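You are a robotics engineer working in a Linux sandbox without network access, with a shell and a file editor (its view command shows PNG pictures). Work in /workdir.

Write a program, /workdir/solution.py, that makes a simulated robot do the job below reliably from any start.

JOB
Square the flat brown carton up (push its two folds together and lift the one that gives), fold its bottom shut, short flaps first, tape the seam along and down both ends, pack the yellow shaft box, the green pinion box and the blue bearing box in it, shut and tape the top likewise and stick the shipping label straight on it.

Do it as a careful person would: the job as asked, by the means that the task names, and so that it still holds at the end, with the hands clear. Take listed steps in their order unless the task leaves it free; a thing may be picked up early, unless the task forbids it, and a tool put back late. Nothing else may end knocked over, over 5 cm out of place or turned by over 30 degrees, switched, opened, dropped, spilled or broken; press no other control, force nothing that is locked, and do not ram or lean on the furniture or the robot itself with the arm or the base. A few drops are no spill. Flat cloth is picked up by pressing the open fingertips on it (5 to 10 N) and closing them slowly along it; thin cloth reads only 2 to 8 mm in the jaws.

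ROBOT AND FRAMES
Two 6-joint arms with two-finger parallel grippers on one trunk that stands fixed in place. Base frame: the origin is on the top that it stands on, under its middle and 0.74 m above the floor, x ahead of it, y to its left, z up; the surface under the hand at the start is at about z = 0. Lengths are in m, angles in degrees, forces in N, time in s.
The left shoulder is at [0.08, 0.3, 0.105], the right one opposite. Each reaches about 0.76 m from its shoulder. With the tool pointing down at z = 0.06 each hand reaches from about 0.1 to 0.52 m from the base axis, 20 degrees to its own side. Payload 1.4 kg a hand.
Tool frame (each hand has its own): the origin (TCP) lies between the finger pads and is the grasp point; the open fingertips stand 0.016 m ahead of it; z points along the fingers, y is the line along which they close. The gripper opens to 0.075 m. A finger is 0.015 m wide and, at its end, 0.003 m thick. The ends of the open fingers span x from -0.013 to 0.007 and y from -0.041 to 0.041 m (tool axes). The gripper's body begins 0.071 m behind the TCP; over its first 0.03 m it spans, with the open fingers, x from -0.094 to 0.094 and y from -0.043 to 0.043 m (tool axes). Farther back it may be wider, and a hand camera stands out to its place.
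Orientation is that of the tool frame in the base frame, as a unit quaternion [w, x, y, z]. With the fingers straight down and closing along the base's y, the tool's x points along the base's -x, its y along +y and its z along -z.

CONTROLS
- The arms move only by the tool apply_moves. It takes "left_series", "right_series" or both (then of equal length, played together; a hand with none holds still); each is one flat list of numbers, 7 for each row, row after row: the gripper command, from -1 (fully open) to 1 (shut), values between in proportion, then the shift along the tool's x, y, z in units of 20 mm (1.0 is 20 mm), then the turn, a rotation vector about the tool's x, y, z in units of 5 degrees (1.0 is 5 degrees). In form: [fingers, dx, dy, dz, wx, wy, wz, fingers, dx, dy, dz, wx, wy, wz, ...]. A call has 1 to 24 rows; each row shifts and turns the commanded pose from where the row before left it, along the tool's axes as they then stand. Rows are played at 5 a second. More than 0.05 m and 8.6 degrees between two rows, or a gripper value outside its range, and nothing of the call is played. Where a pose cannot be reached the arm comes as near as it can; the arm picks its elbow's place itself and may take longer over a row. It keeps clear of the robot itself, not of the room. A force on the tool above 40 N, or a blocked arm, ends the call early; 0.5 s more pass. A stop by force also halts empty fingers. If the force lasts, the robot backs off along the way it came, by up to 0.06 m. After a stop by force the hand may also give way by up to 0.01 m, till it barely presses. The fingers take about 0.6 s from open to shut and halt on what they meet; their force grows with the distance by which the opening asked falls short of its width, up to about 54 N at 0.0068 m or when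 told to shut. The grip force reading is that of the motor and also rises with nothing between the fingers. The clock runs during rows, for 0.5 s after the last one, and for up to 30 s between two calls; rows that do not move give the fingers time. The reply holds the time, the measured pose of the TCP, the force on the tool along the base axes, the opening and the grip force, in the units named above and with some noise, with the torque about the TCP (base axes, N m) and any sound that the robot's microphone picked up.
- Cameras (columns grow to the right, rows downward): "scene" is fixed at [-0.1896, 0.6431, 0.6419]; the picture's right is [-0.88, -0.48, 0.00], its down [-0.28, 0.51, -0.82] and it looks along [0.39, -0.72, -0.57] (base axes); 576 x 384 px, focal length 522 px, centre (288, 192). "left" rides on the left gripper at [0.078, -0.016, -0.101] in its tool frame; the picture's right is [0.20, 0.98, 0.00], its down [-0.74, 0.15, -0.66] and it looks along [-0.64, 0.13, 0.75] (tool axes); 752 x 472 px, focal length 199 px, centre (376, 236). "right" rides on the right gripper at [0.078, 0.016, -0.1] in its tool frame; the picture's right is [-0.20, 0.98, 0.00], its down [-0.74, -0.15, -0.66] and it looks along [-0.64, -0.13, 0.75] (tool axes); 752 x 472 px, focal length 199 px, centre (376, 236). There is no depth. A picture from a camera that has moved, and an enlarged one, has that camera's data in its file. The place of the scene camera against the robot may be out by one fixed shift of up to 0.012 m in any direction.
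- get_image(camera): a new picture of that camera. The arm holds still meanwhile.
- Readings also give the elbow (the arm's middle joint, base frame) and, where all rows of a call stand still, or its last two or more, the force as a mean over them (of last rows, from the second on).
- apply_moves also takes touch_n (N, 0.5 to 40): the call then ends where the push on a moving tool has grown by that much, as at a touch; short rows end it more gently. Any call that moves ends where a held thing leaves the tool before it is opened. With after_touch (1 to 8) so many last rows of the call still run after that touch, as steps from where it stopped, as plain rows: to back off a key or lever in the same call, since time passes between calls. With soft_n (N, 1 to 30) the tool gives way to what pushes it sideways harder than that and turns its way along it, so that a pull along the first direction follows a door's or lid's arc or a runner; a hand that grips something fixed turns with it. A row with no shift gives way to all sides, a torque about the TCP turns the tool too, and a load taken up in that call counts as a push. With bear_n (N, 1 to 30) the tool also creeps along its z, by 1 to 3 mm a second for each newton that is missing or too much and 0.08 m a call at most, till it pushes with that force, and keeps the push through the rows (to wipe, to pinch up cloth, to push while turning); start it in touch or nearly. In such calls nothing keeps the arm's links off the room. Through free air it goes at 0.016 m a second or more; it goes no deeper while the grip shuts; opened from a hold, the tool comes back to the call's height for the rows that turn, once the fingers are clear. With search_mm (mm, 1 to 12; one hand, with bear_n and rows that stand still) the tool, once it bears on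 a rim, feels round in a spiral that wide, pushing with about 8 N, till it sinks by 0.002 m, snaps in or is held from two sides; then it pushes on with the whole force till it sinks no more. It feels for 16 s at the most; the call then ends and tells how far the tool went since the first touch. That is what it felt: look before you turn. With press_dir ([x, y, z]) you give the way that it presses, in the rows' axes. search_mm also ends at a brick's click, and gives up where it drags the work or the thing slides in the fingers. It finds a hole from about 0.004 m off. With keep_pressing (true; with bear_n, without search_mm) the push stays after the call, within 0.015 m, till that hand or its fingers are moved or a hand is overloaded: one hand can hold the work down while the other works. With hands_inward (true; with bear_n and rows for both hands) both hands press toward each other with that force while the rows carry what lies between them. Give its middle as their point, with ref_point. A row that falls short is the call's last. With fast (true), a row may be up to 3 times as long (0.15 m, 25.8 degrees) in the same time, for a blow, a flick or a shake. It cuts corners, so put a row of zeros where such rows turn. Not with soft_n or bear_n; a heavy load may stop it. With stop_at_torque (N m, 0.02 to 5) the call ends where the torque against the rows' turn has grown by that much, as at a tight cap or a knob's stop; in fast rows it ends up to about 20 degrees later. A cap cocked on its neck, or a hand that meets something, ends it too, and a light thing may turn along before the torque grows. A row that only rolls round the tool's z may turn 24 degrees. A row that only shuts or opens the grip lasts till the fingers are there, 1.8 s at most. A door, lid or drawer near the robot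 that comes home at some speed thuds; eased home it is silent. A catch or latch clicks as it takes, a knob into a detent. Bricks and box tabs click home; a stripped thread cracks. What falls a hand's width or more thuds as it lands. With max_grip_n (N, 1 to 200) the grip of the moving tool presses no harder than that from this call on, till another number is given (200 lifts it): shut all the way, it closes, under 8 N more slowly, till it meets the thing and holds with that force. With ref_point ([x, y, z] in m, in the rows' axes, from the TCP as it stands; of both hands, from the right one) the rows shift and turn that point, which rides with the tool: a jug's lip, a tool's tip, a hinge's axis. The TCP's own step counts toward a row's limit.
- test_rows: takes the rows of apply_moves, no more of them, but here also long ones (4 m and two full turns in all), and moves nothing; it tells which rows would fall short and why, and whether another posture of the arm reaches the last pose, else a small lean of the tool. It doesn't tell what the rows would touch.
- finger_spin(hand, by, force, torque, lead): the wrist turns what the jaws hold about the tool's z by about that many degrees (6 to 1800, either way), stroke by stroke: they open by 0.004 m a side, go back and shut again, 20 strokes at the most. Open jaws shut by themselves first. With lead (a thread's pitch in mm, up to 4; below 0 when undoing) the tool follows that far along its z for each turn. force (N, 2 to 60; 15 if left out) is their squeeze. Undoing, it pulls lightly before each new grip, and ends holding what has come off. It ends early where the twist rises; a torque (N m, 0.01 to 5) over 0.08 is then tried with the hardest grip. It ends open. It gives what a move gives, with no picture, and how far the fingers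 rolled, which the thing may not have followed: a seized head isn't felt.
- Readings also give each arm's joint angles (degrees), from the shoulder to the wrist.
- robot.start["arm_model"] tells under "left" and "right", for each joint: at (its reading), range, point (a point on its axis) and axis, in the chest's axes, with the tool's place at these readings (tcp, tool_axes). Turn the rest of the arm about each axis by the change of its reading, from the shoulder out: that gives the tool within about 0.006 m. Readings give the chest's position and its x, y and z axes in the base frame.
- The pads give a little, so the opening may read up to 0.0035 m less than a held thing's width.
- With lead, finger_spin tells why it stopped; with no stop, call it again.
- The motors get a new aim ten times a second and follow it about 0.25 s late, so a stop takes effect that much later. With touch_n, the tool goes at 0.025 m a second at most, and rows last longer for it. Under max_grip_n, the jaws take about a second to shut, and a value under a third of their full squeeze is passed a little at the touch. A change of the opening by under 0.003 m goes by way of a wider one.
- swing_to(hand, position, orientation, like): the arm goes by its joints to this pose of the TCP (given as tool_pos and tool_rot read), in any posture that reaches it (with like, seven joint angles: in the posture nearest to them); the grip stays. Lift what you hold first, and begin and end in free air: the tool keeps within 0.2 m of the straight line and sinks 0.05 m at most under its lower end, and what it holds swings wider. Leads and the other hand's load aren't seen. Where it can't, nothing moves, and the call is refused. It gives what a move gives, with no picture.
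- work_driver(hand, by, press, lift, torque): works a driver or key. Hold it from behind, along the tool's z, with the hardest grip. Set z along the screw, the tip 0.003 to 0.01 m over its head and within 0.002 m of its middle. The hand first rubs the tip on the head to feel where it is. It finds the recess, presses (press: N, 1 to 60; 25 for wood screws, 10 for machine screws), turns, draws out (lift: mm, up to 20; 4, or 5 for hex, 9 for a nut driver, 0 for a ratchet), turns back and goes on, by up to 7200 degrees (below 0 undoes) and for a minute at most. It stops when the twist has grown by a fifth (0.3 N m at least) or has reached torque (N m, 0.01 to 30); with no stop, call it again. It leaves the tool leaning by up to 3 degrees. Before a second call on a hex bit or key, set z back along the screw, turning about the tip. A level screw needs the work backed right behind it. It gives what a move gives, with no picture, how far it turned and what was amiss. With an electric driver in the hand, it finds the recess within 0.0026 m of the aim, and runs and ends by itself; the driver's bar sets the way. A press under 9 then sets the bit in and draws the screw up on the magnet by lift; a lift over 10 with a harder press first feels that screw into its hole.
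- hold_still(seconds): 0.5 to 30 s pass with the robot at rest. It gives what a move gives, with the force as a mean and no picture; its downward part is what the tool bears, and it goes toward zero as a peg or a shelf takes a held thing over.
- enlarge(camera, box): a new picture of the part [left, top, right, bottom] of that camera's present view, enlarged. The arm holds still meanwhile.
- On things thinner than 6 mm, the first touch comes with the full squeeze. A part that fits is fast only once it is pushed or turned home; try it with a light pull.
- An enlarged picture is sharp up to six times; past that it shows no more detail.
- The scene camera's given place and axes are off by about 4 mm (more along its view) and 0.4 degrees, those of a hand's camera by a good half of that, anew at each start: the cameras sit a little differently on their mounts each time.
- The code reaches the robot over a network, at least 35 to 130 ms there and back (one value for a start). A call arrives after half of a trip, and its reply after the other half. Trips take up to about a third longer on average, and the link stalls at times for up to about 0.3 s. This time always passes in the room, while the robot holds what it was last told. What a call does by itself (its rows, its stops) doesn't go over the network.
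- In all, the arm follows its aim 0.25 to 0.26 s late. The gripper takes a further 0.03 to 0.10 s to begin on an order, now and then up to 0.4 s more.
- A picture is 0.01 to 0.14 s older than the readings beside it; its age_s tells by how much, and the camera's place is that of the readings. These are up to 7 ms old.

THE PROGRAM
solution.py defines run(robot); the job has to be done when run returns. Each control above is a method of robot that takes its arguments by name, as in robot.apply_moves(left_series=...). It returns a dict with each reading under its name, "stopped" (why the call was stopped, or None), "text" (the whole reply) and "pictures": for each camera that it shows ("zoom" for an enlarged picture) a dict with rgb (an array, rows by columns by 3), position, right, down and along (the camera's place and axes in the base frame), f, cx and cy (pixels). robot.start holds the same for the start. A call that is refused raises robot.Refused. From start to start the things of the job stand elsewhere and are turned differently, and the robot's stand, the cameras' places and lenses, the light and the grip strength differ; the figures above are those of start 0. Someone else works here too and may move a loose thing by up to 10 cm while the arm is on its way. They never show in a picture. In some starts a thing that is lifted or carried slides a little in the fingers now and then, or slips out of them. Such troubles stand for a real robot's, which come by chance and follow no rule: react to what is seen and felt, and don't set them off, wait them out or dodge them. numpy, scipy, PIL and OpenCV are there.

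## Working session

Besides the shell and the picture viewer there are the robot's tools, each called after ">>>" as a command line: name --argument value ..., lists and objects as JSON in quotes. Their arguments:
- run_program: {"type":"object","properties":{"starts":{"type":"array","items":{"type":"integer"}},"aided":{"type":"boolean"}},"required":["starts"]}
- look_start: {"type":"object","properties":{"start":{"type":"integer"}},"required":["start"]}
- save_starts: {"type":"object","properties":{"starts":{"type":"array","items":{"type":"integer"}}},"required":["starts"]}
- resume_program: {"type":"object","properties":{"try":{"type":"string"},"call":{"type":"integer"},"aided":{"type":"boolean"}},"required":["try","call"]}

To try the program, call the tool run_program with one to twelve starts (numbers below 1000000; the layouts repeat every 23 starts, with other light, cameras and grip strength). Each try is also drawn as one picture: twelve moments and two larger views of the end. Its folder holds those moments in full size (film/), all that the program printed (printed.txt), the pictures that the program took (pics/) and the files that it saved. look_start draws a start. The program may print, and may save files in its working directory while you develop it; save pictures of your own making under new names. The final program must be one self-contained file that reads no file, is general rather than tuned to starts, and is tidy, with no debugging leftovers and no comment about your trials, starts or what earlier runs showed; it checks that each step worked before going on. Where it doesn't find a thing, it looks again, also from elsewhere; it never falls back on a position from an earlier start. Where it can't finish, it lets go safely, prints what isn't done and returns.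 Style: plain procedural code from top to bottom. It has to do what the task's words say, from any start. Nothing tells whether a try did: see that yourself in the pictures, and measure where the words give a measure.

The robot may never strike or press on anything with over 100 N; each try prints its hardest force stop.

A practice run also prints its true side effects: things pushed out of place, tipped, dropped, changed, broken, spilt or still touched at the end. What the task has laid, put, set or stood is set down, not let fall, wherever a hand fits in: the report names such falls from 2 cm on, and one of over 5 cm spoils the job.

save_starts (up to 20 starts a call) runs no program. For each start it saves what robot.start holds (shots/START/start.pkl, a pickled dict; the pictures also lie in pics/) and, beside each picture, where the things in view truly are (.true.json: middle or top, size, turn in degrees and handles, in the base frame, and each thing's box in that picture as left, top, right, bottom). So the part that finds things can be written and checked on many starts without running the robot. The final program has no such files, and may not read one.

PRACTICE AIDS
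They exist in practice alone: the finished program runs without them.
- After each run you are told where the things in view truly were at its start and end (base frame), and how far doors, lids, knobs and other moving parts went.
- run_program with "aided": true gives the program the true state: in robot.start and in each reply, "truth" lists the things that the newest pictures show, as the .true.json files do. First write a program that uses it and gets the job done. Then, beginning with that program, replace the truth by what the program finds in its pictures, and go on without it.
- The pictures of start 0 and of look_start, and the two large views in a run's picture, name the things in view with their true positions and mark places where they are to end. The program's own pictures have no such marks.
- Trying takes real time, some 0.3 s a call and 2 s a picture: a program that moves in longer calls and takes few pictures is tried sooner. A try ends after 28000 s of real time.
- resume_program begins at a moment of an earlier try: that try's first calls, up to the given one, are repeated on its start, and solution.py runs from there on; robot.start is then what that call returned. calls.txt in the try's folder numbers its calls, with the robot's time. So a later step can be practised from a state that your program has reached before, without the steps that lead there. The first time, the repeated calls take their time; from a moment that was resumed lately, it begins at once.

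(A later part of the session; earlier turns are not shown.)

```bash
cd /workdir && cat src/kin.py src/shapes.py
```

```text
import re

import cv2
import numpy as np
from scipy.optimize import least_squares
from scipy.sparse.csgraph import dijkstra
from scipy.spatial.transform import Rotation

X, Y, Z = np.eye(3)
SIDE = {"left": 1.0, "right": -1.0}
OTHER = {"left": "right", "right": "left"}


class Trouble(Exception):
    """A step did not work."""


# ---------------------------------------------------------------- poses

def unit(v):
    v = np.asarray(v, float)
    return v / np.maximum(np.linalg.norm(v, axis=-1, keepdims=True), 1e-12)


def rot(axis, degrees):
    """Rotation matrix, or one for each of several angles."""
    x, y, z = unit(axis)
    skew = np.array([[0, -z, y], [z, 0, -x], [-y, x, 0]])
    angle = np.radians(np.asarray(degrees, float))[..., None, None]
    return np.eye(3) + np.sin(angle) * skew + (1 - np.cos(angle)) * (skew @ skew)


def rotvec(R):
    return Rotation.from_matrix(R).as_rotvec()


def turned_by(vector):
    return cv2.Rodrigues(np.asarray(vector, float))[0]


def pose(p=(0, 0, 0), R=np.eye(3)):
    p = np.asarray(p, float)
    T = np.zeros(np.broadcast_shapes(p.shape[:-1], R.shape[:-2]) + (4, 4))
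    T[..., :3, :3], T[..., :3, 3], T[..., 3, 3] = R, p, 1
    return T


def inv(T):
    return pose(-T[:3, :3].T @ T[:3, 3], T[:3, :3].T)


def at(T, points):
    return np.asarray(points, float) @ T[:3, :3].T + T[:3, 3]


def shifted(T, d):
    return pose(T[..., :3, 3] + d, T[..., :3, :3])


def about(point, axis, degrees):
    R = rot(axis, degrees)
    return pose(point - R @ point, R)


def frame(z, y):
    """Axes with z as given and y as nearly as possible as given."""
    z = unit(z)
    x = unit(np.cross(y, z))
    return np.stack([x, np.cross(z, x), z], -1)


def blend(A, B, s):
    return pose(A[:3, 3] + s * (B[:3, 3] - A[:3, 3]), A[:3, :3] @ turned_by(s * rotvec(A[:3, :3].T @ B[:3, :3])))


def gap(A, B):
    """Distance (m) and angle (degrees) between two poses."""
    c = (np.trace(A[:3, :3].T @ B[:3, :3]) - 1) / 2
    return np.linalg.norm(A[:3, 3] - B[:3, 3]), np.degrees(np.arccos(np.clip(c, -1, 1)))


def sin(degrees):
    return np.sin(np.radians(degrees))


def cos(degrees):
    return np.cos(np.radians(degrees))


def heading(degrees):
    return np.stack([cos(degrees), sin(degrees), np.zeros_like(degrees, float)], -1)


def bearing(v):
    return np.degrees(np.arctan2(v[1], v[0]))


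def wrap(degrees, period=360.0):
    return (degrees + period / 2) % period - period / 2


def flat_pose(x, y, yaw, z=0.0):
    return pose((x, y, z), rot(Z, yaw))


def pointing(toward, tilt, roll):
    """Tool axes: fingers down, then tilted toward a heading, then rolled."""
    return rot(Z, toward) @ rot(Y, 180 - np.asarray(tilt)) @ rot(Z, -np.asarray(roll))


def grid(*values):
    return [v.ravel() for v in np.meshgrid(*values, indexing="ij")]


# ---------------------------------------------------------------- arm kinematics

UPPER_ARM, FOREARM, WRIST = 0.264, np.array([0.245, 0.06]), 0.074
TCP_FROM_WRIST = np.array([0.044, 0.0, 0.1663])
JOINT_ERROR = {hand: np.zeros(6) for hand in SIDE}      # true angles less those that the motors read
BASE_ERROR = {hand: np.zeros(3) for hand in SIDE}


def arm_base(hand):
    return np.array([0.06, 0.3 * SIDE[hand], 0.105]) + BASE_ERROR[hand]


def joint_limits(hand):
    yaw = (-173, 148) if hand == "left" else (-148, 173)
    return np.array([yaw, (-88, 118), (2, 175), (-88, 88), (-88, 88), (-118, 118)], float).T + JOINT_ERROR[hand]


def forward(hand, q):
    """Tool pose, and the shoulder, elbow and two wrist points, at joint angles q."""
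    q = np.moveaxis(np.asarray(q, float), -1, 0)
    R = rot(Z, q[0])
    shoulder = arm_base(hand) + 0.02 * R[..., 0]
    elbow = shoulder + UPPER_ARM * (R @ rot(Y, q[1]))[..., 2]
    wrist = elbow + R @ rot(Y, q[1] + q[2]) @ [-FOREARM[1], 0, FOREARM[0]]
    R = R @ rot(Y, q[1] + q[2] + q[3])
    centre = wrist + WRIST * R[..., 2]
    R = R @ rot(X, -q[4]) @ rot(Z, -q[5])
    return pose(centre + R @ TCP_FROM_WRIST, R), (shoulder, elbow, wrist, centre)


def inverse(hand, T):
    """Joint angles for a tool pose, and the degrees left to the nearest limit (below 0: out of reach)."""
    T = np.asarray(T)
    x, y, z = (T[..., :3, k] for k in range(3))
    w = T[..., :3, 3] - T[..., :3, :3] @ TCP_FROM_WRIST - arm_base(hand)
    yaw, out = np.degrees(np.arctan2(w[..., 1], w[..., 0])), np.hypot(w[..., 0], w[..., 1])
    pitch = (np.degrees(np.arctan2(np.sum(z * heading(yaw), -1), z[..., 2])) + 45) % 360 - 45
    swing = np.degrees(np.arcsin(np.clip(np.sum(z * heading(yaw + 90), -1), -1, 1)))
    unrolled = cos(pitch)[..., None] * heading(yaw) - sin(pitch)[..., None] * Z
    roll = np.degrees(np.arctan2(np.sum(unrolled * y, -1), np.sum(unrolled * x, -1)))
    r, h = out - 0.02 - WRIST * sin(pitch), w[..., 2] - WRIST * cos(pitch)
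    fore = np.hypot(*FOREARM)
    stretch = (r ** 2 + h ** 2 - UPPER_ARM ** 2 - fore ** 2) / (2 * UPPER_ARM * fore)
    bend = np.degrees(np.arccos(np.clip(stretch, -1, 1)))
    lift = np.degrees(np.arctan2(r, h) - np.arctan2(fore * sin(bend), UPPER_ARM + fore * cos(bend)))
    elbow = bend + np.degrees(np.arctan2(FOREARM[1], FOREARM[0]))
    q = np.stack([yaw, lift, elbow, pitch - lift - elbow, swing, roll], -1)
    low, high = joint_limits(hand)
    return q, np.minimum.reduce([np.min(q - low, -1), np.min(high - q, -1), (0.99 - stretch) * 100, (out - 0.05) * 300])


def as_true(hand, T):
    """Where the tool truly is when the motors read T."""
    return forward(hand, inverse(hand, shifted(T, BASE_ERROR[hand]))[0] + JOINT_ERROR[hand])[0]


def as_read(hand, T):
    return shifted(forward(hand, inverse(hand, T)[0] - JOINT_ERROR[hand])[0], -BASE_ERROR[hand])


# ---------------------------------------------------------------- shapes: balls for the robot, blocks for the rest

TIP = np.array([-0.003, 0.0, 0.016])
MAST = np.array([(-0.26 * z, 0, z, 0.055 if z < 0.1 else 0.03) for z in np.arange(0.02, 0.7, 0.04)])


def string_of(a, b, radius, count):
    points = np.linspace(a, b, count, axis=-2)
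    return np.concatenate([points, np.full_like(points[..., :1], radius)], -1)


def finger_balls(width):
    """Balls (x, y, z, radius) that fill the fingers, in the tool's frame."""
    balls = []
    for z, back in ((0.013, -0.010), (0.003, -0.016), (-0.009, -0.024), (-0.022, -0.032), (-0.037, -0.045), (-0.056, -0.084)):
        radius = 0.0015 + 0.15 * (0.016 - z)
        front = 0.005 - radius
        for y in (width / 2 + radius, -width / 2 - radius):
            balls.append(string_of((front, y, z), (back, y, z), radius, 2 + int((front - back) / 0.022)))
    return np.vstack(balls)


def palm_balls(hand):
    """Balls that fill the gripper's body and its camera, in the tool's frame."""
    camera = np.array([0.086, -0.017 * SIDE[hand], -0.11])
    parts = [string_of((-0.044, 0, -0.11), (-0.044, 0, -0.175), 0.032, 3),
             string_of((0, 0, -0.122), camera, 0.008, 6)[:-1], [(*camera, 0.014)]]
    return np.vstack(parts + [string_of((x, -0.032, -0.08), (x, 0.032, -0.08), 0.016, 3) for x in (-0.076, -0.044, -0.012)])


def arm_balls(hand, q, gripper):
    """The given balls of the gripper followed by the arm's, in the base frame."""
    T, (shoulder, elbow, wrist, centre) = forward(hand, q)
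    across = heading(np.asarray(q, float)[..., 0] + 90)
    outward = np.cross(centre - wrist, across) / WRIST
    up = np.cross(unit(wrist - elbow), across)
    points = gripper[:, :3] @ np.swapaxes(T[..., :3, :3], -1, -2) + T[..., None, :3, 3]
    return np.concatenate([np.concatenate([points, np.broadcast_to(gripper[:, 3:], points[..., :1].shape)], -1),
                           string_of(centre + 0.035 * outward, centre + 0.066 * outward, 0.034, 2),
                           string_of(wrist, (wrist + centre) / 2 + 0.015 * outward, 0.043, 2),
                           string_of(elbow + 0.045 * up + 0.22 * (wrist - elbow), wrist, 0.036, 6),
                           string_of(elbow, elbow, 0.05, 1), string_of(elbow, shoulder, 0.038, 7)], -2)


def block(T, size):
    return T, np.asarray(size, float) / 2


def off_blocks(balls, blocks):
    """The least distance between a set of balls (or each of many sets) and some blocks."""
    least = np.full(balls.shape[:-2], 1.0)
    for T, half in blocks:
        beyond = np.abs((balls[..., :3] - T[:3, 3]) @ T[:3, :3]) - half
        x, y, z = beyond[..., 0], beyond[..., 1], beyond[..., 2]
        outside = np.sqrt(np.maximum(x, 0) ** 2 + np.maximum(y, 0) ** 2 + np.maximum(z, 0) ** 2)
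        least = np.minimum(least, np.min(outside + np.minimum(np.maximum(np.maximum(x, y), z), 0) - balls[..., 3], -1))
    return least


def off_balls(balls, others):
    squares = (np.sum(balls[..., :3] ** 2, -1)[..., :, None] + np.sum(others[..., :3] ** 2, -1)[..., None, :]
               - 2 * balls[..., :3] @ np.swapaxes(others[..., :3], -1, -2))
    return np.min(np.sqrt(np.maximum(squares, 0)) - balls[..., :, None, 3] - others[..., None, :, 3], (-1, -2))


def off_table(balls):
    return np.min(balls[..., 2] - balls[..., 3], -1)


# ---------------------------------------------------------------- the carton
# Its frame lies in its middle: x along the long walls, z from the bottom to the top. Walls and flaps are
# numbered round z, beginning with the short wall at +x. A flap is open at 0 degrees and shut at 90.

LENGTH, WIDTH, HEIGHT, CARD, FLAP = 0.24, 0.17, 0.102, 0.004, 0.086


def carton_walls(corner):
    """For each wall its frame (x outward, z toward the top), length and height, at a corner angle (90 is square)."""
    slant = heading(-corner) * WIDTH / 2
    walls = []
    for k, (middle, outward) in enumerate(((X * LENGTH / 2, 90 - corner), (-slant, 90), (-X * LENGTH / 2, 270 - corner), (slant, 270))):
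        T = pose(middle + heading(outward) * CARD / 2, rot(Z, outward))
        walls.append((T, LENGTH, HEIGHT) if k % 2 else (T, WIDTH, HEIGHT - 2 * CARD))
    return walls


def carton_blocks(K, corner=90.0, bottom=(0, 0, 0, 0), top=(0, 0, 0, 0)):
    """The four walls, the four bottom flaps and the four top flaps."""
    walls = carton_walls(corner)
    blocks = [block(K @ T, (CARD, length, height)) for T, length, height in walls]
    for end, angles in ((-1, bottom), (1, top)):
        for (T, length, height), angle in zip(walls, angles):
            hinge = K @ T @ pose(end * height / 2 * Z, rot(Y, -end * angle))
            blocks.append(block(hinge @ pose(end * FLAP / 2 * Z), (CARD, length - 0.006, FLAP)))
    return blocks


# ---------------------------------------------------------------- the tape gun
# Its frame lies in the roller's middle: x along the handle toward the roller, z up as it lies on the table.

ROLLER, ROLL, HUB, GUN_LEVEL = 0.012, 0.053, 0.036, 0.029
ROLL_MIDDLE, HANDLE_ROOT, HANDLE_END = np.array([[-0.1025, 0.0595, 0], [-0.1615, 0.0335, 0], [-0.295, 0.0335, 0]])
GUN_HOLD = pose((-0.1795, 0.0335, -0.007), frame(-Z, -Y))
GUN_BALLS = np.vstack([string_of(-0.017 * Z, 0.017 * Z, ROLLER, 3), string_of(HANDLE_ROOT, HANDLE_END + 0.015 * X, 0.018, 5),
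                       string_of((-0.03, 0.018, 0), (-0.05, 0.035, 0), 0.024, 2),
                       [(*(ROLL_MIDDLE + 0.028 * heading(a)), 0.03) for a in range(0, 360, 60)]])


def carried(T, balls):
    return np.column_stack([at(T, balls[:, :3]), balls[:, 3]])
```

```bash
cd /workdir && cat src/motion.py src/pictures.py
```

```text
# ---------------------------------------------------------------- moving

STATE = {}
AIM, TOLD, GRIP = {}, {}, {}        # for each hand: the pose wanted, the pose told to the motors, the opening
LOAD, WEIGHT = {}, {}               # for each hand: balls that fill what it holds, and its weight
WORLD = {}                          # for each thing: the blocks to keep clear of
STIFFNESS = np.array([80.0, 80.0, 80.0, 10.0, 10.0, 10.0])     # of the joints, N m per radian


class Slipped(Trouble):
    """A held thing left the fingers."""


def note(reply):
    STATE["reply"] = reply
    return reply


def reading(hand, reply):
    w, x, y, z = reply[hand + "_tool_rot"]
    return pose(reply[hand + "_tool_pos"], Rotation.from_quat([x, y, z, w]).as_matrix())


def tool(hand):
    return as_true(hand, reading(hand, STATE["reply"]))


def opening(hand):
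    return STATE["reply"][hand + "_width"]


def force(hand):
    reply = STATE["reply"]
    return np.array(reply.get(hand + "_mean force", reply[hand + "_ft_force"]))


def lag(hand, point=TIP):
    """How far a point of the tool is from where it was told to be."""
    return at(tool(hand), point) - at(AIM[hand], point)


def carrying(hand, balls=np.zeros((0, 4)), weight=0.0):
    LOAD[hand], WEIGHT[hand] = balls, weight


def connect(robot):
    STATE["robot"] = robot
    note(robot.start)
    for hand in SIDE:
        carrying(hand)
        set_aim(hand, tool(hand))
        GRIP[hand] = 0.075


def placing(point, R, local=TIP):
    """The tool pose with axes R that brings a point of the tool to a place."""
    return pose(point - R @ np.asarray(local, float), R)


def reachable(hand, T):
    """The pose itself, or the one that the joints' limits allow in its stead."""
    q, margin = inverse(hand, T)
    if margin >= 0.5:
        return T
    print("clipped", hand, T[:3, 3].round(3), q.round(0), round(margin, 1))  # DBG
    if margin < -15:
        raise Trouble(f"the {hand} arm does not reach")
    low, high = joint_limits(hand)
    low[2] = 24
    return forward(hand, np.clip(q, low + 0.6, high - 0.6))[0]


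def pressing(hand, T, *loads):
    """The command that makes the soft arm stand at T while it exerts forces, each given with its point."""
    q = inverse(hand, T)[0]
    _, (shoulder, elbow, wrist, centre) = forward(hand, q)
    across = heading(q[0] + 90)
    axes = np.array([Z, across, across, across, unit(np.cross(centre - wrist, across)), -T[:3, 2]])
    points = np.array([arm_base(hand), shoulder, elbow, wrist, centre, centre])
    torque = sum(np.cross(axes, point - points) @ push for point, push in loads)
    low, high = joint_limits(hand)
    return forward(hand, np.clip(q + np.degrees(torque / STIFFNESS), low + 1, high - 1))[0]


def command(hand, T):
    """What to tell the motors so that the hand, with what it holds, comes to T."""
    if WEIGHT[hand]:
        T = pressing(hand, T, (at(T, LOAD[hand][:, :3].mean(0)), WEIGHT[hand] * Z))
    return as_read(hand, T)


def set_aim(hand, T):
    AIM[hand], TOLD[hand] = T, command(hand, T)


def aim_after_stop(hand, path, why):
    """Where the commanded pose lies after a call was ended early."""
    row = re.search(r"row (\d+)", why)
    here = tool(hand)
    if not row or "row's line" not in why:
        return here
    k = min(int(row.group(1)), len(path) - 1)
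    along = [blend(path[i - 1], path[i], s) for i in range(max(1, k - 2), k + 1) for s in np.linspace(0, 1, 21)]
    return min(along, key=lambda T: np.hypot(*(np.array(gap(T, here)) * (1, 0.001))))


def play(tracks, **options):
    """Play equally long lists of poses, one pose a row. Returns why it stopped early, or None."""
    count = len(next(iter(tracks.values())))
    size = int(np.ceil(count / np.ceil(count / 24)))
    for first in range(0, count, size):
        series, paths = {}, {}
        for hand, poses in tracks.items():
            paths[hand] = [AIM[hand]] + [reachable(hand, T) for T in poses[first:first + size]]
            rows = []
            for T in paths[hand][1:]:
                T = command(hand, T)
                stride = np.max(np.array(gap(TOLD[hand], T)) / (0.049, 8.5)) / (3 if options.get("fast") else 1)
                T = blend(TOLD[hand], T, 1 / stride) if stride > 1 else T
                step, TOLD[hand] = inv(TOLD[hand]) @ T, T
                rows += [1 - GRIP[hand] / 0.0375, *(step[:3, 3] / 0.02), *(np.degrees(rotvec(step[:3, :3])) / 5)]
            series[hand + "_series"], AIM[hand] = [float(v) for v in rows], paths[hand][-1]
        reply = note(STATE["robot"].apply_moves(**series, **options))
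        why = reply["stopped"]
        for hand in SIDE:
            if "now the measured one" in (why or "") or (hand in paths and "out of reach" in reply["text"]):
                set_aim(hand, tool(hand))
            elif why and hand in paths:
                set_aim(hand, aim_after_stop(hand, paths[hand], why))
        if why:
            if "as was asked" not in why: print("   stop:", why)  # DBG
            if "left the tool" in why:
                raise Slipped("it slipped out of the fingers")
            return why
    return None


def move(goals, speed=0.15, turn=35.0, **options):
    """Take one or both hands along straight lines through their poses, in step with each other."""
    goals = {hand: np.reshape(poses, (-1, 4, 4)) for hand, poses in goals.items()}
    tracks = {hand: [AIM[hand]] for hand in goals}
    for k in range(len(next(iter(goals.values())))):
        gaps = np.array([gap(tracks[hand][-1], goals[hand][k]) for hand in goals])
        rows = max(1, int(np.ceil(5 * np.max(gaps / (speed, turn)) - 0.01)))
        for hand in goals:
            begin = tracks[hand][-1]
            tracks[hand] += [blend(begin, goals[hand][k], (i + 1) / rows) for i in range(rows)]
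    return play({hand: poses[1:] for hand, poses in tracks.items()}, **options)


def go(hand, goals, speed=0.15, turn=35.0, **options):
    return move({hand: goals}, speed, turn, **options)


def nudge(hand, shift, speed=0.15, **options):
    return go(hand, shifted(AIM[hand], shift), speed, **options)


def feel(hand, T, way, before=0.012, beyond=0.018):
    """Bring the hand along a way on to what it should just touch at T; returns the shift at which it did."""
    go(hand, shifted(T, -before * way))
    depths = [-1.0]
    for _ in range(6):
        stopped = go(hand, shifted(T, beyond * way), 0.025, touch_n=5)
        depths.append((at(tool(hand), TIP) - at(T, TIP)) @ way)
        if not stopped or depths[-1] - depths[-2] < 0.002:
            break
    print("   touch", np.round(depths[1:], 4), bool(stopped))  # DBG
    return depths[-1] * way


def jaws(hand, width, **options):
    GRIP[hand] = width
    play({hand: [AIM[hand]]}, **options)
    return opening(hand)


# ---------------------------------------------------------------- finding a way through free air

JOINT_WEIGHT = np.array([1.0, 1.0, 1.0, 0.8, 0.8, 0.6])


def gripper_balls(hand):
    return np.vstack([finger_balls(max(GRIP[hand], opening(hand))), palm_balls(hand), LOAD[hand]])


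def body_now(hand):
    return arm_balls(hand, inverse(hand, tool(hand))[0], gripper_balls(hand))


def things(*but):
    return [b for name, blocks in WORLD.items() if name not in but for b in blocks]


def off_itself(hand, balls):
    """The gripper's distance from its own upper arm and foot, and the whole arm's from the mast."""
    foot = string_of(arm_base(hand), arm_base(hand) - 0.07 * Z, 0.045, 2)
    return np.minimum.reduce([off_balls(balls[..., :-18, :], balls[..., -7:, :]), off_balls(balls[..., :-14, :], foot),
                              off_balls(balls, MAST)]) - 0.01


def joint_line(a, b, step):
    return np.linspace(a, b, 2 + int(np.linalg.norm((b - a) * JOINT_WEIGHT) / step))


def plan(hand, target, wanted=0.025):
    """Joint angles that lead to a target and keep clear of everything, as far as the two ends themselves do."""
    gripper, blocks, other = gripper_balls(hand), things(), body_now(OTHER[hand])
    ends = np.array([inverse(hand, AIM[hand])[0], target])

    def room(q):
        balls = arm_balls(hand, q, gripper)
        return np.stack([off_blocks(balls[:, :-3], blocks), off_table(balls), off_balls(balls, other), off_itself(hand, balls)], -1)

    def free(q):
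        away = np.linalg.norm((q[:, None] - ends) * JOINT_WEIGHT, axis=-1)
        needed = np.minimum(wanted, np.min(at_ends - 0.004 + 0.0007 * away[..., None], 1))
        back, margin = inverse(hand, forward(hand, q)[0])
        return np.all(room(q) >= needed, -1) & (np.abs(back - q).max(-1) < 1) & (margin > np.minimum(1, away.min(1) - 3))

    at_ends = room(ends)
    random, (low, high) = np.random.default_rng(0), joint_limits(hand)
    for count, spread in ((0, 0), (100, 15), (200, 30), (400, 55)):
        samples = ends[0] + random.random((count, 1)) * (ends[1] - ends[0]) + random.normal(0, spread, (count, 6))
        lifted = [inverse(hand, shifted(T, d))[0] for T in forward(hand, ends)[0] for d in (0.05 * Z, 0.12 * Z, -0.05 * T[:3, 2])]
        samples = np.clip(np.vstack([samples, lifted]), low + 3, high - 3)
        nodes = np.vstack([ends, samples[free(samples)]])
        cost = np.linalg.norm((nodes[:, None] - nodes) * JOINT_WEIGHT, axis=-1) + 8
        tried = set()
        for _ in range(30 + 2 * count):
            before = dijkstra(cost, indices=1, return_predecessors=True)[1]
            if before[0] < 0:
                break
            path = [0]
            while path[-1] != 1:
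                path.append(before[path[-1]])
            for a, b in zip(path, path[1:]):
                if (a, b) not in tried and not free(joint_line(nodes[a], nodes[b], 3.0)).all():
                    cost[a, b] = cost[b, a] = 0
                    break
                tried.add((a, b))
            else:
                return nodes[path]
    if wanted > 0.01:
        return plan(hand, target, 0.008)
    raise Trouble(f"the {hand} arm finds no free way")


def settle(hand):
    """In free air a light hand is where it was told to be; if it seems not to be, the reckoning has strayed."""
    distance, angle = gap(tool(hand), AIM[hand])
    if distance < 0.011 and angle < 2.4:
        return False
    print(f"   settle {hand} {distance:.3f} {angle:.1f}")  # DBG
    set_aim(hand, tool(hand))
    return True


def travel(hand, goal):
    """Move a hand through free air to a pose or to joint angles; gently if it holds something."""
    target = inverse(hand, reachable(hand, goal))[0] if np.shape(goal) == (4, 4) else np.asarray(goal, float)
    loaded = len(LOAD[hand]) > 0
    settle(hand)
    corners = plan(hand, target)
    poses = []
    for a, b in zip(corners, corners[1:]):
        fine = forward(hand, np.linspace(a, b, 11))[0]
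        steps = np.array([gap(A, B) for A, B in zip(fine, fine[1:])]) / ((0.04, 7.6) if loaded else (0.06, 13.0))
        rows = int(np.ceil(max(10 * steps.max(), np.abs(b - a).max() / 14, 0.1)))
        poses += list(forward(hand, np.linspace(a, b, rows + 1)[1:])[0])
    if play({hand: poses}, fast=not loaded):
        raise Trouble(f"the {hand} arm met something on its way")
    if settle(hand):
        go(hand, poses[-1])


def raised(hand, T, height):
    """A pose so much higher, with the fingers leaning outward as far as the reach asks for."""
    across = heading(bearing(T[:3, 3] - arm_base(hand)) - 90)
    options = pose(T[:3, 3] + height * Z, rot(across, np.arange(0, 61, 2)) @ T[:3, :3])
    return options[np.argmax(np.minimum(inverse(hand, options)[1], 7))]


def rest_pose(hand):
    return np.array([5.0 * SIDE[hand], -25, 95, 65, 0, 0])


# ---------------------------------------------------------------- choosing how to hold the hand

def touching(point, R, push, width):
    """The tool poses with axes R at which the fingers, coming along push, just touch at a point."""
    balls = finger_balls(width)[:8]
    way = np.einsum("...ji,...j->...i", R, np.broadcast_to(push, R.shape[:-1]))
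    ahead = np.max(way @ balls[:, :3].T + balls[:, 3], -1) - way @ TIP
    return placing(point - ahead[..., None] * push, R)


def awkwardness(hand, options, width, blocks, others=None, load=np.zeros((0, 4))):
    """For each option (a row of poses, each with its blocks) how near it comes to joint limits and to things."""
    gripper = np.vstack([finger_balls(width), palm_balls(hand)])
    gripper[:, 3] -= np.maximum(0, 0.028 - 0.25 * (TIP[2] - gripper[:, 2]))
    q, margin = inverse(hand, options)
    margin = np.where(np.abs(np.diff(q, axis=1)).max((1, 2), initial=0) > 75, -90, margin.min(1))
    cost = 100 - margin
    best = np.argsort(-margin)[:600]
    best = best[margin[best] > 0]
    room = np.ones(len(best))
    for k in range(options.shape[1] if len(best) else 0):
        balls = arm_balls(hand, q[best, k], np.vstack([gripper, load]))
        itself = off_itself(hand, balls)
        room = np.minimum.reduce([room, off_blocks(balls[:, :-3], blocks[k]), off_table(balls), np.where(itself < 0.005, -1, itself)])
        if others is not None:
            room = np.minimum(room, off_balls(balls, others[k]))
    cost[best] = np.exp(-margin[best] / 9) + np.exp(-np.maximum(room, -0.03) / 0.009)
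    STATE["why"] = margin, dict(zip(best, room))  # DBG
    return cost


def best_option(hand, options, width, blocks, others=None, extra=0.0):
    cost = awkwardness(hand, options, width, blocks, others) + extra
    k = np.argmin(cost)
    print(f"   option {hand} {k} cost {cost[k]:.2f} margin {STATE['why'][0][k]:.0f} room {STATE['why'][1].get(k, 0):.3f}")  # DBG
    if cost[k] > 6:
        raise Trouble(f"the {hand} hand has no room")
    return options[k]


def best_track(hand, options, width, blocks, extra=0.0, others=None):
    """For each waypoint which of its optional poses to take, so that the joints move little in between."""
    cost = extra + np.array([awkwardness(hand, poses[:, None], width, [b], others) for poses, b in zip(options, blocks)])
    q = inverse(hand, options)[0]
    total, before = cost[0], []
    for k in range(1, len(options)):
        steps = total[:, None] + np.sum(((q[k - 1, :, None, 3:] - q[k, None, :, 3:]) / 70) ** 2, -1)
        before.append(np.argmin(steps, 0))
        total = np.min(steps, 0) + cost[k]
    picks = [np.argmin(total)]
    for links in reversed(before):
        picks.insert(0, links[picks[0]])
    print(f"   track {hand}", np.array(picks), cost[range(len(picks)), picks].round(1))  # DBG
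    if cost[range(len(picks)), picks].max() > 6:
        raise Trouble(f"the {hand} hand has no room")
    return picks


def best_pair(options, width, blocks, extra=None):
    """One option for each hand, so that the two also keep clear of each other."""
    costs, picks, bodies = {}, {}, {}
    for hand in SIDE:
        cost = awkwardness(hand, options[hand], width, blocks) + (extra[hand] if extra else 0)
        order = np.argsort(cost)[:400]
        picks[hand] = np.concatenate([order[:12], order[12:60:4], order[60::16]])
        costs[hand] = cost[picks[hand]]
        gripper = np.vstack([finger_balls(width)[::2], palm_balls(hand)])
        bodies[hand] = arm_balls(hand, inverse(hand, options[hand][picks[hand]])[0], gripper)[..., :-10, :]
    room = np.array([off_balls(body, bodies["right"]).min(-1) for body in bodies["left"]])
    total = costs["left"][:, None] + costs["right"] + np.exp(-np.maximum(room - 0.008, -0.03) / 0.009)
    i, j = np.unravel_index(np.argmin(total), total.shape)
    print(f"   pair {picks['left'][i]} {picks['right'][j]} cost {costs['left'][i]:.2f} {costs['right'][j]:.2f} room {room[i, j]:.3f}")  # DBG
    if total[i, j] > 8:
        raise Trouble("the hands have no room")
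    return {"left": options["left"][picks["left"][i]], "right": options["right"][picks["right"][j]]}


# ---------------------------------------------------------------- pictures

def camera_pose(picture):
    R = np.column_stack([picture["right"], picture["down"], picture["along"]])
    return pose(picture["position"], Rotation.from_matrix(R).as_matrix())


def project(picture, points):
    p = at(inv(picture["pose"]), points)
    return p[..., :2] / np.maximum(p[..., 2:], 1e-3) * picture["f"] + (picture["cx"] - 0.5, picture["cy"] - 0.5)


def rays(picture, pixels):
    xy = (np.asarray(pixels, float) - (picture["cx"] - 0.5, picture["cy"] - 0.5)) / picture["f"]
    return np.concatenate([xy, np.ones_like(xy[..., :1])], -1) @ picture["pose"][:3, :3].T


def on_level(picture, pixels, height):
    d, eye = rays(picture, pixels), picture["pose"][:3, 3]
    return eye + d * ((height - eye[2]) / np.minimum(d[..., 2:], -1e-3))


def take(camera, box=None):
    robot = STATE["robot"]
    if box is None:
        reply = robot.get_image(camera=camera)
    else:
        reply = robot.enlarge(camera=camera, box=[int(round(v)) for v in box])
    if "truth" in reply: STATE["truth"] = reply["truth"]; SEEN.update(truth())  # DBG
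    picture = reply["pictures"][camera if box is None else "zoom"]
    fix = tool(camera) @ inv(reading(camera, STATE["reply"])) if camera in SIDE else pose()
    return dict(picture, pose=fix @ camera_pose(picture), camera=camera)
```

```bash
cd /workdir && cat src/carton.py src/aid.py src/steps.py
```

```text
# ---------------------------------------------------------------- handling the carton

CARTON = {"K": None, "corner": 2.0, "bottom": [0.0] * 4, "top": [0.0] * 4}
END = {"bottom": -1, "top": 1}


def carton_at(**changes):
    return carton_blocks(**{**CARTON, **changes})


def set_carton(**changes):
    CARTON.update(changes)
    WORLD["carton"] = carton_at()


def upper_end():
    return "top" if CARTON["K"][2, 2] > 0 else "bottom"


def on_table(K, height=0.0):
    lowest = min(T[2, 3] - np.abs(T[2, :3]) @ half for T, half in carton_at(K=K))
    return shifted(K, (height - lowest) * Z)


def facing(K, long):
    """Which of the two long or the two short walls is on each hand's side."""
    k = int(long)
    if (K @ carton_walls(90)[k][0])[1, 0] < 0:
        k += 2
    return {"left": k, "right": (k + 2) % 4}


def squeeze_plan(goal, long):
    K = CARTON["K"]
    path = np.array([K] + [on_table(blend(K, goal, s), 0.02) for s in np.linspace(0, 1, 7)] + [goal])
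    toward, tilt = grid(np.arange(0, 360, 10), [-56, -49, -42, -35, -28, 28, 35, 42, 49, 56])
    holds, options, outward = touching(np.zeros(3), pointing(toward, tilt, 0), -Z, 0.06), {}, {}
    for hand, k in facing(path[4], long).items():
        walls = path @ carton_walls(CARTON["corner"])[k][0]
        options[hand], outward[hand] = walls @ (pose(X * CARD / 2, frame(X, Y)) @ holds)[:, None], walls[:, :3, 0]
    extra = 0.4 * sin(toward) ** 4 + ((np.abs(tilt) - 45) / 35) ** 2
    return best_pair(options, 0.06, [carton_at(K=T) + things("carton") for T in path], dict.fromkeys(SIDE, extra)), outward


def carry(goal, long):
    """Take the carton between both hands by two opposite walls and set it down in another pose."""
    goal = on_table(goal)
    tracks, outward = squeeze_plan(goal, long)
    for hand in SIDE:
        GRIP[hand] = 0.06
        travel(hand, shifted(tracks[hand][0], 0.03 * outward[hand][0]))
    pressed = {hand: [pressing(hand, shifted(T, -0.006 * out), (at(T, TIP), -6 * out)) for T, out in zip(tracks[hand], outward[hand])]
               for hand in SIDE}
    move({hand: [tracks[hand][0], pressed[hand][0]] for hand in SIDE}, 0.06)
    sh("squeeze")  # DBG
    move({hand: pressed[hand][1:5] for hand in SIDE}, 0.06, 22)
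    sh("half")  # DBG
    move({hand: pressed[hand][5:] for hand in SIDE}, 0.06, 22)
    sh("carried")  # DBG
    move({hand: [tracks[hand][-1], shifted(tracks[hand][-1], 0.03 * outward[hand][-1])] for hand in SIDE}, 0.06)
    set_carton(K=goal)


def hinge_frame(end, k):
    """A flap's hinge: x outward, z along the open flap."""
    T, _, height = carton_walls(CARTON["corner"])[k]
    return CARTON["K"] @ T @ pose(END[end] * height / 2 * Z, rot(X, 0 if end == "top" else 180))


def fold_plan(end, long, angles, radius=0.06):
    askew, tilt, roll = grid(np.arange(-60, 61, 10), np.arange(20, 61, 5), np.arange(-30, 31, 15))
    options, outward = {}, {}
    for hand, k in facing(CARTON["K"], long).items():
        F = hinge_frame(end, k) @ pose(R=rot(Y, -angles))
        outward[hand] = F[:, :3, 0]
        axes = pointing(bearing(-hinge_frame(end, k)[:3, 0]) + askew, tilt, roll)[:, None]
        options[hand] = touching((F @ [CARD / 2, 0, radius, 1])[:, :3], np.repeat(axes, len(angles), 1), -outward[hand], 0.0)
    blocks = [carton_at(**{end: [a if k % 2 == long else now for k, now in enumerate(CARTON[end])]}) for a in angles]
    extra = (askew / 80) ** 2 + (roll / 80) ** 2
    return best_pair(options, 0.0, [b + things("carton") for b in blocks], {hand: extra for hand in SIDE}), outward


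def crease(end, long):
    """Bend two opposite flaps in together: the short ones so far that they spring back to level."""
    angles = np.arange(0.0, 91 if long else 136, 15)
    tracks, outward = fold_plan(end, long, angles, 0.072)
    pushes = np.interp(angles, (0, 30, 90), (1, 4, 4.5))[:, None]
    for hand in SIDE:
        GRIP[hand] = 0.0
        travel(hand, shifted(tracks[hand][0], 0.03 * outward[hand][0]))
    move({hand: [pressing(hand, T, (at(T, TIP), push)) for T, push in zip(tracks[hand], -pushes * outward[hand])] for hand in SIDE}, 0.08)
    note(STATE["robot"].hold_still(seconds=4))
    sh("creased")  # DBG
    move({hand: tracks[hand][-2:(0 if long else 2):-1] for hand in SIDE}, 0.12)
    sh("free")  # DBG
    set_carton(**{end: [(50 if long else 85) if k % 2 == long else now for k, now in enumerate(CARTON[end])]})

BOXES = {"yellow shaft box": (0.165, 0.036, 0.034), "green pinion box": (0.054, 0.054, 0.03), "blue bearing box": (0.052, 0.052, 0.02)}
PLACE = {}
def put(name, T, size):
    PLACE[name] = T
    WORLD[name] = [block(T, size)]
def see_box(name, camera):
    take(camera); t = truth().get(name)
    if t: put(name, pose(t['centre'], rot(Z, t['yaw'])), BOXES[name])
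    return bool(t)
def see_carton():
    c = true_carton()
    if not c['fresh']: take('scene'); c = true_carton()
    set_carton(K=c['K'], corner=c['corner'], bottom=list(c['bottom']), top=list(c['top']))
def set_gun_at(G):
    PLACE['gun'] = G; WORLD['gun'] = [block(G @ pose([-0.1415,0.0505,0]), (0.307,0.125,0.058))]; STATE.setdefault('gun home', G)
def set_gun(t): set_gun_at(pose(t['centre'], rot(Z, t['yaw'])) @ pose([0.1415,-0.0505,0]))
def see_gun(camera):
    take(camera); t = truth().get('red tape gun')
    if t: set_gun(t)
    return bool(t)
def survey():
    if 'scene' not in STATE['robot'].start['pictures']:
        for c in ('left','right','scene'): take(c)
    see_carton()
    for n, t in SEEN.items():
        if n in BOXES or n in ('leaflet','label feeder'): put(n, pose(t['centre'], rot(Z, t['yaw'])), t['size'])
    if 'red tape gun' in SEEN: set_gun(SEEN['red tape gun'])
    STATE['taper'] = 'left' if 'gun' not in PLACE or PLACE['gun'][1,3] > 0 else 'right'
    STATE['packer'] = OTHER[STATE['taper']]
def find_boxes():
    hand = STATE['packer']
    if all(n in PLACE for n in BOXES): return
    travel(hand, pose([0.3, 0.25*SIDE[hand], 0.2], pointing(-10*SIDE[hand], 15, 0)))
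    for n in BOXES:
        if n not in PLACE: see_box(n, hand)
TABLE = {5: {'left': [0.2, -0.2, 0.1, 5.3, -0.8, -1.8, 0.0214, -0.0003, -0.0082], 'right': [0.3, -0.3, -0.1, 1.5, -0.2, -1.2, 0.0049, -0.002, -0.0053]}, 7: {'left': [0.2, 0.2, -0.3, 0.6, -0.4, 0.8, 0.0003, 0.0006, -0.0025], 'right': [-0.4, -0.0, 0.0, -1.8, 1.8, 0.2, -0.0085, -0.0027, -0.0006]}, 11: {'left': [0.1, 0.0, -0.0, 0.0, -0.8, 1.6, -0.001, 0.003, -0.0021], 'right': [-0.1, -0.1, 0.3, 1.9, 1.1, -0.3, 0.0081, -0.0028, -0.0034]}, 12: {'left': [0.2, -0.1, 0.1, 2.0, -0.3, 1.8, 0.0077, 0.001, -0.004], 'right': [-0.0, 0.1, -0.2, -2.4, -1.0, 0.8, -0.0119, 0.0034, -0.0004]}, 14: {'left': [-0.4, 0.0, 0.0, 2.5, 0.8, -0.1, 0.0094, -0.0002, -0.0043], 'right': [-0.3, -0.3, 0.1, 2.3, 1.7, 1.9, 0.009, -0.0017, -0.0056]}}
def known_errors(s):
    for h in SIDE:
        told = TOLD[h]; JOINT_ERROR[h], BASE_ERROR[h] = np.array(TABLE[s][h][:6]), np.array(TABLE[s][h][6:]); AIM[h] = as_true(h, told)


# ---------------------------------------------------------------- the small boxes

def box_holds(name, T, tilt):
    """The tool poses from above that take a box across its width."""
    size = BOXES[name]
    turns = np.arange(0, 360, 180 if size[0] > 0.07 else 90)
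    return T @ placing((max(0.005 + tilt / 9000, size[2] - 0.024) - size[2] / 2) * Z, pointing(turns, tilt, 0))


def box_balls(name, held):
    length, width, height = BOXES[name]
    ends = np.array([length - height, 0, 0]) / 2
    rows = [string_of(-ends + y * Y, ends + y * Y, 0.55 * height, 3) for y in ((height - width) / 2, (width - height) / 2)]
    return carried(held, np.vstack(rows))


def pick_box(name, places, tilt):
    """Take a box so that it can be set down at one of the places. Returns that place and the tool's pose there."""
    hand = STATE["packer"]
    GRIP[hand] = 0.075
    for _ in range(4):
        seen = PLACE[name]
        holds = box_holds(name, seen, tilt)
        ends = np.array([place @ inv(seen) @ holds for place in places])
        cost = awkwardness(hand, np.stack([holds, shifted(holds, 0.04 * Z)], 1), 0.075, [things(name)] * 2)
        cost = cost + awkwardness(hand, ends.reshape(-1, 1, 4, 4), BOXES[name][1], [things(name)]).reshape(len(places), -1)
        i, j = np.unravel_index(np.argmin(cost), cost.shape)
        print("   pick", name, cost.min().round(2))  # DBG
        travel(hand, raised(hand, holds[j], 0.06))
        if see_box(name, hand) and gap(PLACE[name], seen)[0] < 0.02:
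            break
    hold = min(box_holds(name, PLACE[name], tilt), key=lambda T: gap(T, holds[j])[1])
    GRIP[hand] = min(0.075, BOXES[name][1] + 0.026)
    go(hand, [shifted(hold, 0.035 * Z), hold], 0.08)
    jaws(hand, 0.0, max_grip_n=30)
    carrying(hand, box_balls(name, inv(hold) @ PLACE[name]))
    del WORLD[name]
    go(hand, raised(hand, hold, 0.06))
    if abs(opening(hand) - BOXES[name][1]) > 0.008:
        raise Slipped(f"the {name} is not in the fingers")
    return places[i], ends[i, j]


def move_box(name, places, tilt=0, over=0.05):
    hand = STATE["packer"]
    for _ in range(4):
        try:
            place, end = pick_box(name, places, tilt)
            way = [raised(hand, end, height) for height in np.linspace(over, 0.012, 1 + int(over / 0.03))]
            travel(hand, way[0])
            go(hand, way[1:], 0.1)
            sh("low", [hand])  # DBG
            go(hand, shifted(end, -0.002 * Z), 0.04)
        except Slipped:
            carrying(hand)
            see_box(name, hand) or see_box(name, "scene")
            continue
        jaws(hand, BOXES[name][1] + 0.012)
        carrying(hand)
        put(name, place, BOXES[name])
        go(hand, way[::-1])
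        print("   set", name, place[:3, 3].round(3), {k: v for k, v in truth().get(name, {}).items() if k in ("centre", "yaw", "tilt")})  # DBG
        return
    raise Trouble(f"the {name} could not be moved")


def pack():
    """The long box goes along one wall and the two small ones along the other; the hand leans off the wall."""
    side = SIDE[STATE["taper"]]
    for name, (x, y, tilt) in zip(BOXES, ((0.003, 0.04, 0), (0.046, -0.036, 26), (-0.02, -0.036, -12))):
        K = CARTON["K"]
        away = bearing(K[:3, 3] - arm_base(STATE["packer"]))
        floor = flat_pose(K[0, 3], K[1, 3], away + wrap(bearing(K[:3, 0]) - away, 180), 2 * CARD + 0.003)
        place = floor @ pose((x, side * y, BOXES[name][2] / 2), rot(X, 200 * side * y))
        move_box(name, place @ pose(R=rot(Z, np.arange(0, 360, 180 if BOXES[name][0] > 0.07 else 90))), tilt, 0.21)
        see_carton()


def outline(T, size):
    x, y = grid(np.linspace(-0.5, 0.5, 7) * size[0], np.linspace(-0.5, 0.5, 3) * size[1])
    return carried(T, np.column_stack([x, y, 0 * x, 0 * x]))


def clear_the_middle():
    """Set the small boxes aside, in front of the packing arm."""
    side = SIDE[STATE["packer"]]
    for name in BOXES:
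        if np.min(side * outline(PLACE[name], BOXES[name])[:, 1]) > 0.255:
            continue
        size = BOXES[name]
        spots = [flat_pose(x, side * y, yaw, size[2] / 2) for x, y, yaw in zip(*grid(np.arange(0.2, 0.321, 0.02), (0.3, 0.33, 0.37), (0, 90, 180, 270)))]
        spots = [T for T in spots if size[0] < 0.07 or (abs(T[0, 0]) > 0.9 and 0.23 < T[0, 3] < 0.27 and abs(T[1, 3]) > 0.32)]
        room = np.array([min(0.035, off_blocks(outline(T, size), things(name))) + 0.1 * side * T[1, 3] for T in spots])
        move_box(name, [T for T, r in zip(spots, room) if r > room.max() - 0.002])


# ---------------------------------------------------------------- squaring the carton up

WORK, SEAM_HEADING = np.array([0.25, 0.0, 0.0]), 25.0


def lying_frame():
    """On the table under the wall that the carton lies on, x toward the fold that rises."""
    x, y, _ = carton_at()[1][0][:3, 3]
    return flat_pose(x, y, bearing(CARTON["K"][:3, 0]))


def draw_to_middle():
    """Slide the flat carton under two fingertips to where both hands reach its folds."""
    goal = pose(WORK + 0.01 * X, rot(Z, 90 * SIDE[STATE["taper"]])) @ pose(-0.055 * X)
    for _ in range(3):
        C = lying_frame()
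        if gap(C, goal)[0] < 0.02 and gap(C, goal)[1] < 4:
            return
        path = np.array([blend(C, goal, s) for s in np.linspace(0, 1, 5)])
        options, extra = {}, {}
        for hand, spots in ((STATE["taper"], (0.11, 0.15, 0.19)), (STATE["packer"], (-0.09, -0.06))):
            x, y, toward, tilt, roll = grid(spots, (-0.03, 0.03), np.arange(0, 360, 30), (10, 25, 40), (-60, 0, 60))
            options[hand] = path @ placing(np.column_stack([x, y, 0 * x + 0.013]), pointing(toward, tilt, roll))[:, None]
            extra[hand], GRIP[hand] = tilt / 200 - np.abs(x), 0.0
        tracks = best_pair(options, 0.0, [things("carton")] * 5, extra)
        for hand in SIDE:
            travel(hand, shifted(tracks[hand][0], 0.04 * Z))
            tracks[hand] = shifted(tracks[hand], feel(hand, tracks[hand][0], -Z))
        ways = {hand: unit(track[-1, :3, 3] - track[0, :3, 3]) for hand, track in tracks.items()}
        move({hand: [pressing(hand, T, (at(T, TIP), -6 * Z + 3 * ways[hand] * (k > 0))) for k, T in enumerate(track)]
              for hand, track in tracks.items()}, 0.06)
        sh("dragged")  # DBG
        move({hand: [track[-1], shifted(track[-1], 0.05 * Z)] for hand, track in tracks.items()})
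        see_carton()


def square_up():
    """Stop one fold with a hand, push the other one up and over, and bend the corners past square so that they stay."""
    pusher, stopper = STATE["taper"], STATE["packer"]
    C = lying_frame()
    along = C[:3, 0]
    GRIP[stopper] = GRIP[pusher] = 0.0
    stops = placing(at(C, (-0.133, 0, 0.002)), pointing(bearing(along) + 5 * SIDE[stopper], [22, 40], 90 * SIDE[stopper]))
    travel(stopper, shifted(stops[0], 0.04 * Z))
    stops = shifted(stops, feel(stopper, stops[0], -Z) - 0.004 * Z)
    go(stopper, stops[0])
    sh("stop", [stopper])  # DBG

    angles = np.array([2, 5, 10, 20, 32, 45, 60, 75, 90, 105, 120, 135])
    folds = at(C, np.column_stack([LENGTH / 2 + 0.172 * cos(angles), 0 * angles, CARD + 0.172 * sin(angles)]))
    ways = unit(at(C, (-LENGTH / 2, 0, 0)) - folds)
    pushes = np.interp(angles, (2, 5, 10, 60, 90, 135), (5, 7, 10, 10, 7, 5))[:, None] * ways
    askew, tilt, lean, roll = grid((-10, 0, 10), np.arange(-10, 31, 5), np.arange(-30, 31, 10), (-90, 90))
    axes = rot(along, lean) @ pointing(bearing(-along) + askew, tilt, roll)
    options = placing((folds + 0.003 * along)[:, None], axes, TIP - 0.003 * Z)
    extra = [((tilt - np.interp(a, (10, 75), (25, 0))) / (6 + a / 4)) ** 2 + (lean / (10 + a)) ** 2 + (askew / 30) ** 2 for a in angles]
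    track = options[range(len(angles)), best_track(pusher, shifted(options, 0.01 * (Z + along)), 0.0, [things("carton")] * len(angles), extra)]
    beside = shifted(track[0], 0.012 * along)
    travel(pusher, shifted(beside, 0.04 * Z))
    track = shifted(track, feel(pusher, beside, -Z, 0.006, 0.024) + 0.006 * Z)
    track = shifted(track, feel(pusher, track[0], -along, 0.012, 0.04))
    pressed = np.array([pressing(pusher, T, (at(T, TIP), push)) for T, push in zip(track, pushes)])
    sh("in")  # DBG
    for k in range(8):
        go(pusher, pressed[k], 0.06)
        sh(str(angles[k]))  # DBG
    move({pusher: pressed[8], stopper: stops[1]}, 0.07)
    for _ in range(1):
        go(pusher, pressed[9:], 0.1)
        note(STATE["robot"].hold_still(seconds=10))
        sh("136")  # DBG
        go(pusher, track[-2:7:-1], 0.12)
        sh("back")  # DBG
    go(pusher, shifted(track[8], 0.1 * along))
    nudge(stopper, 0.05 * Z - 0.04 * along)
    see_carton()
```

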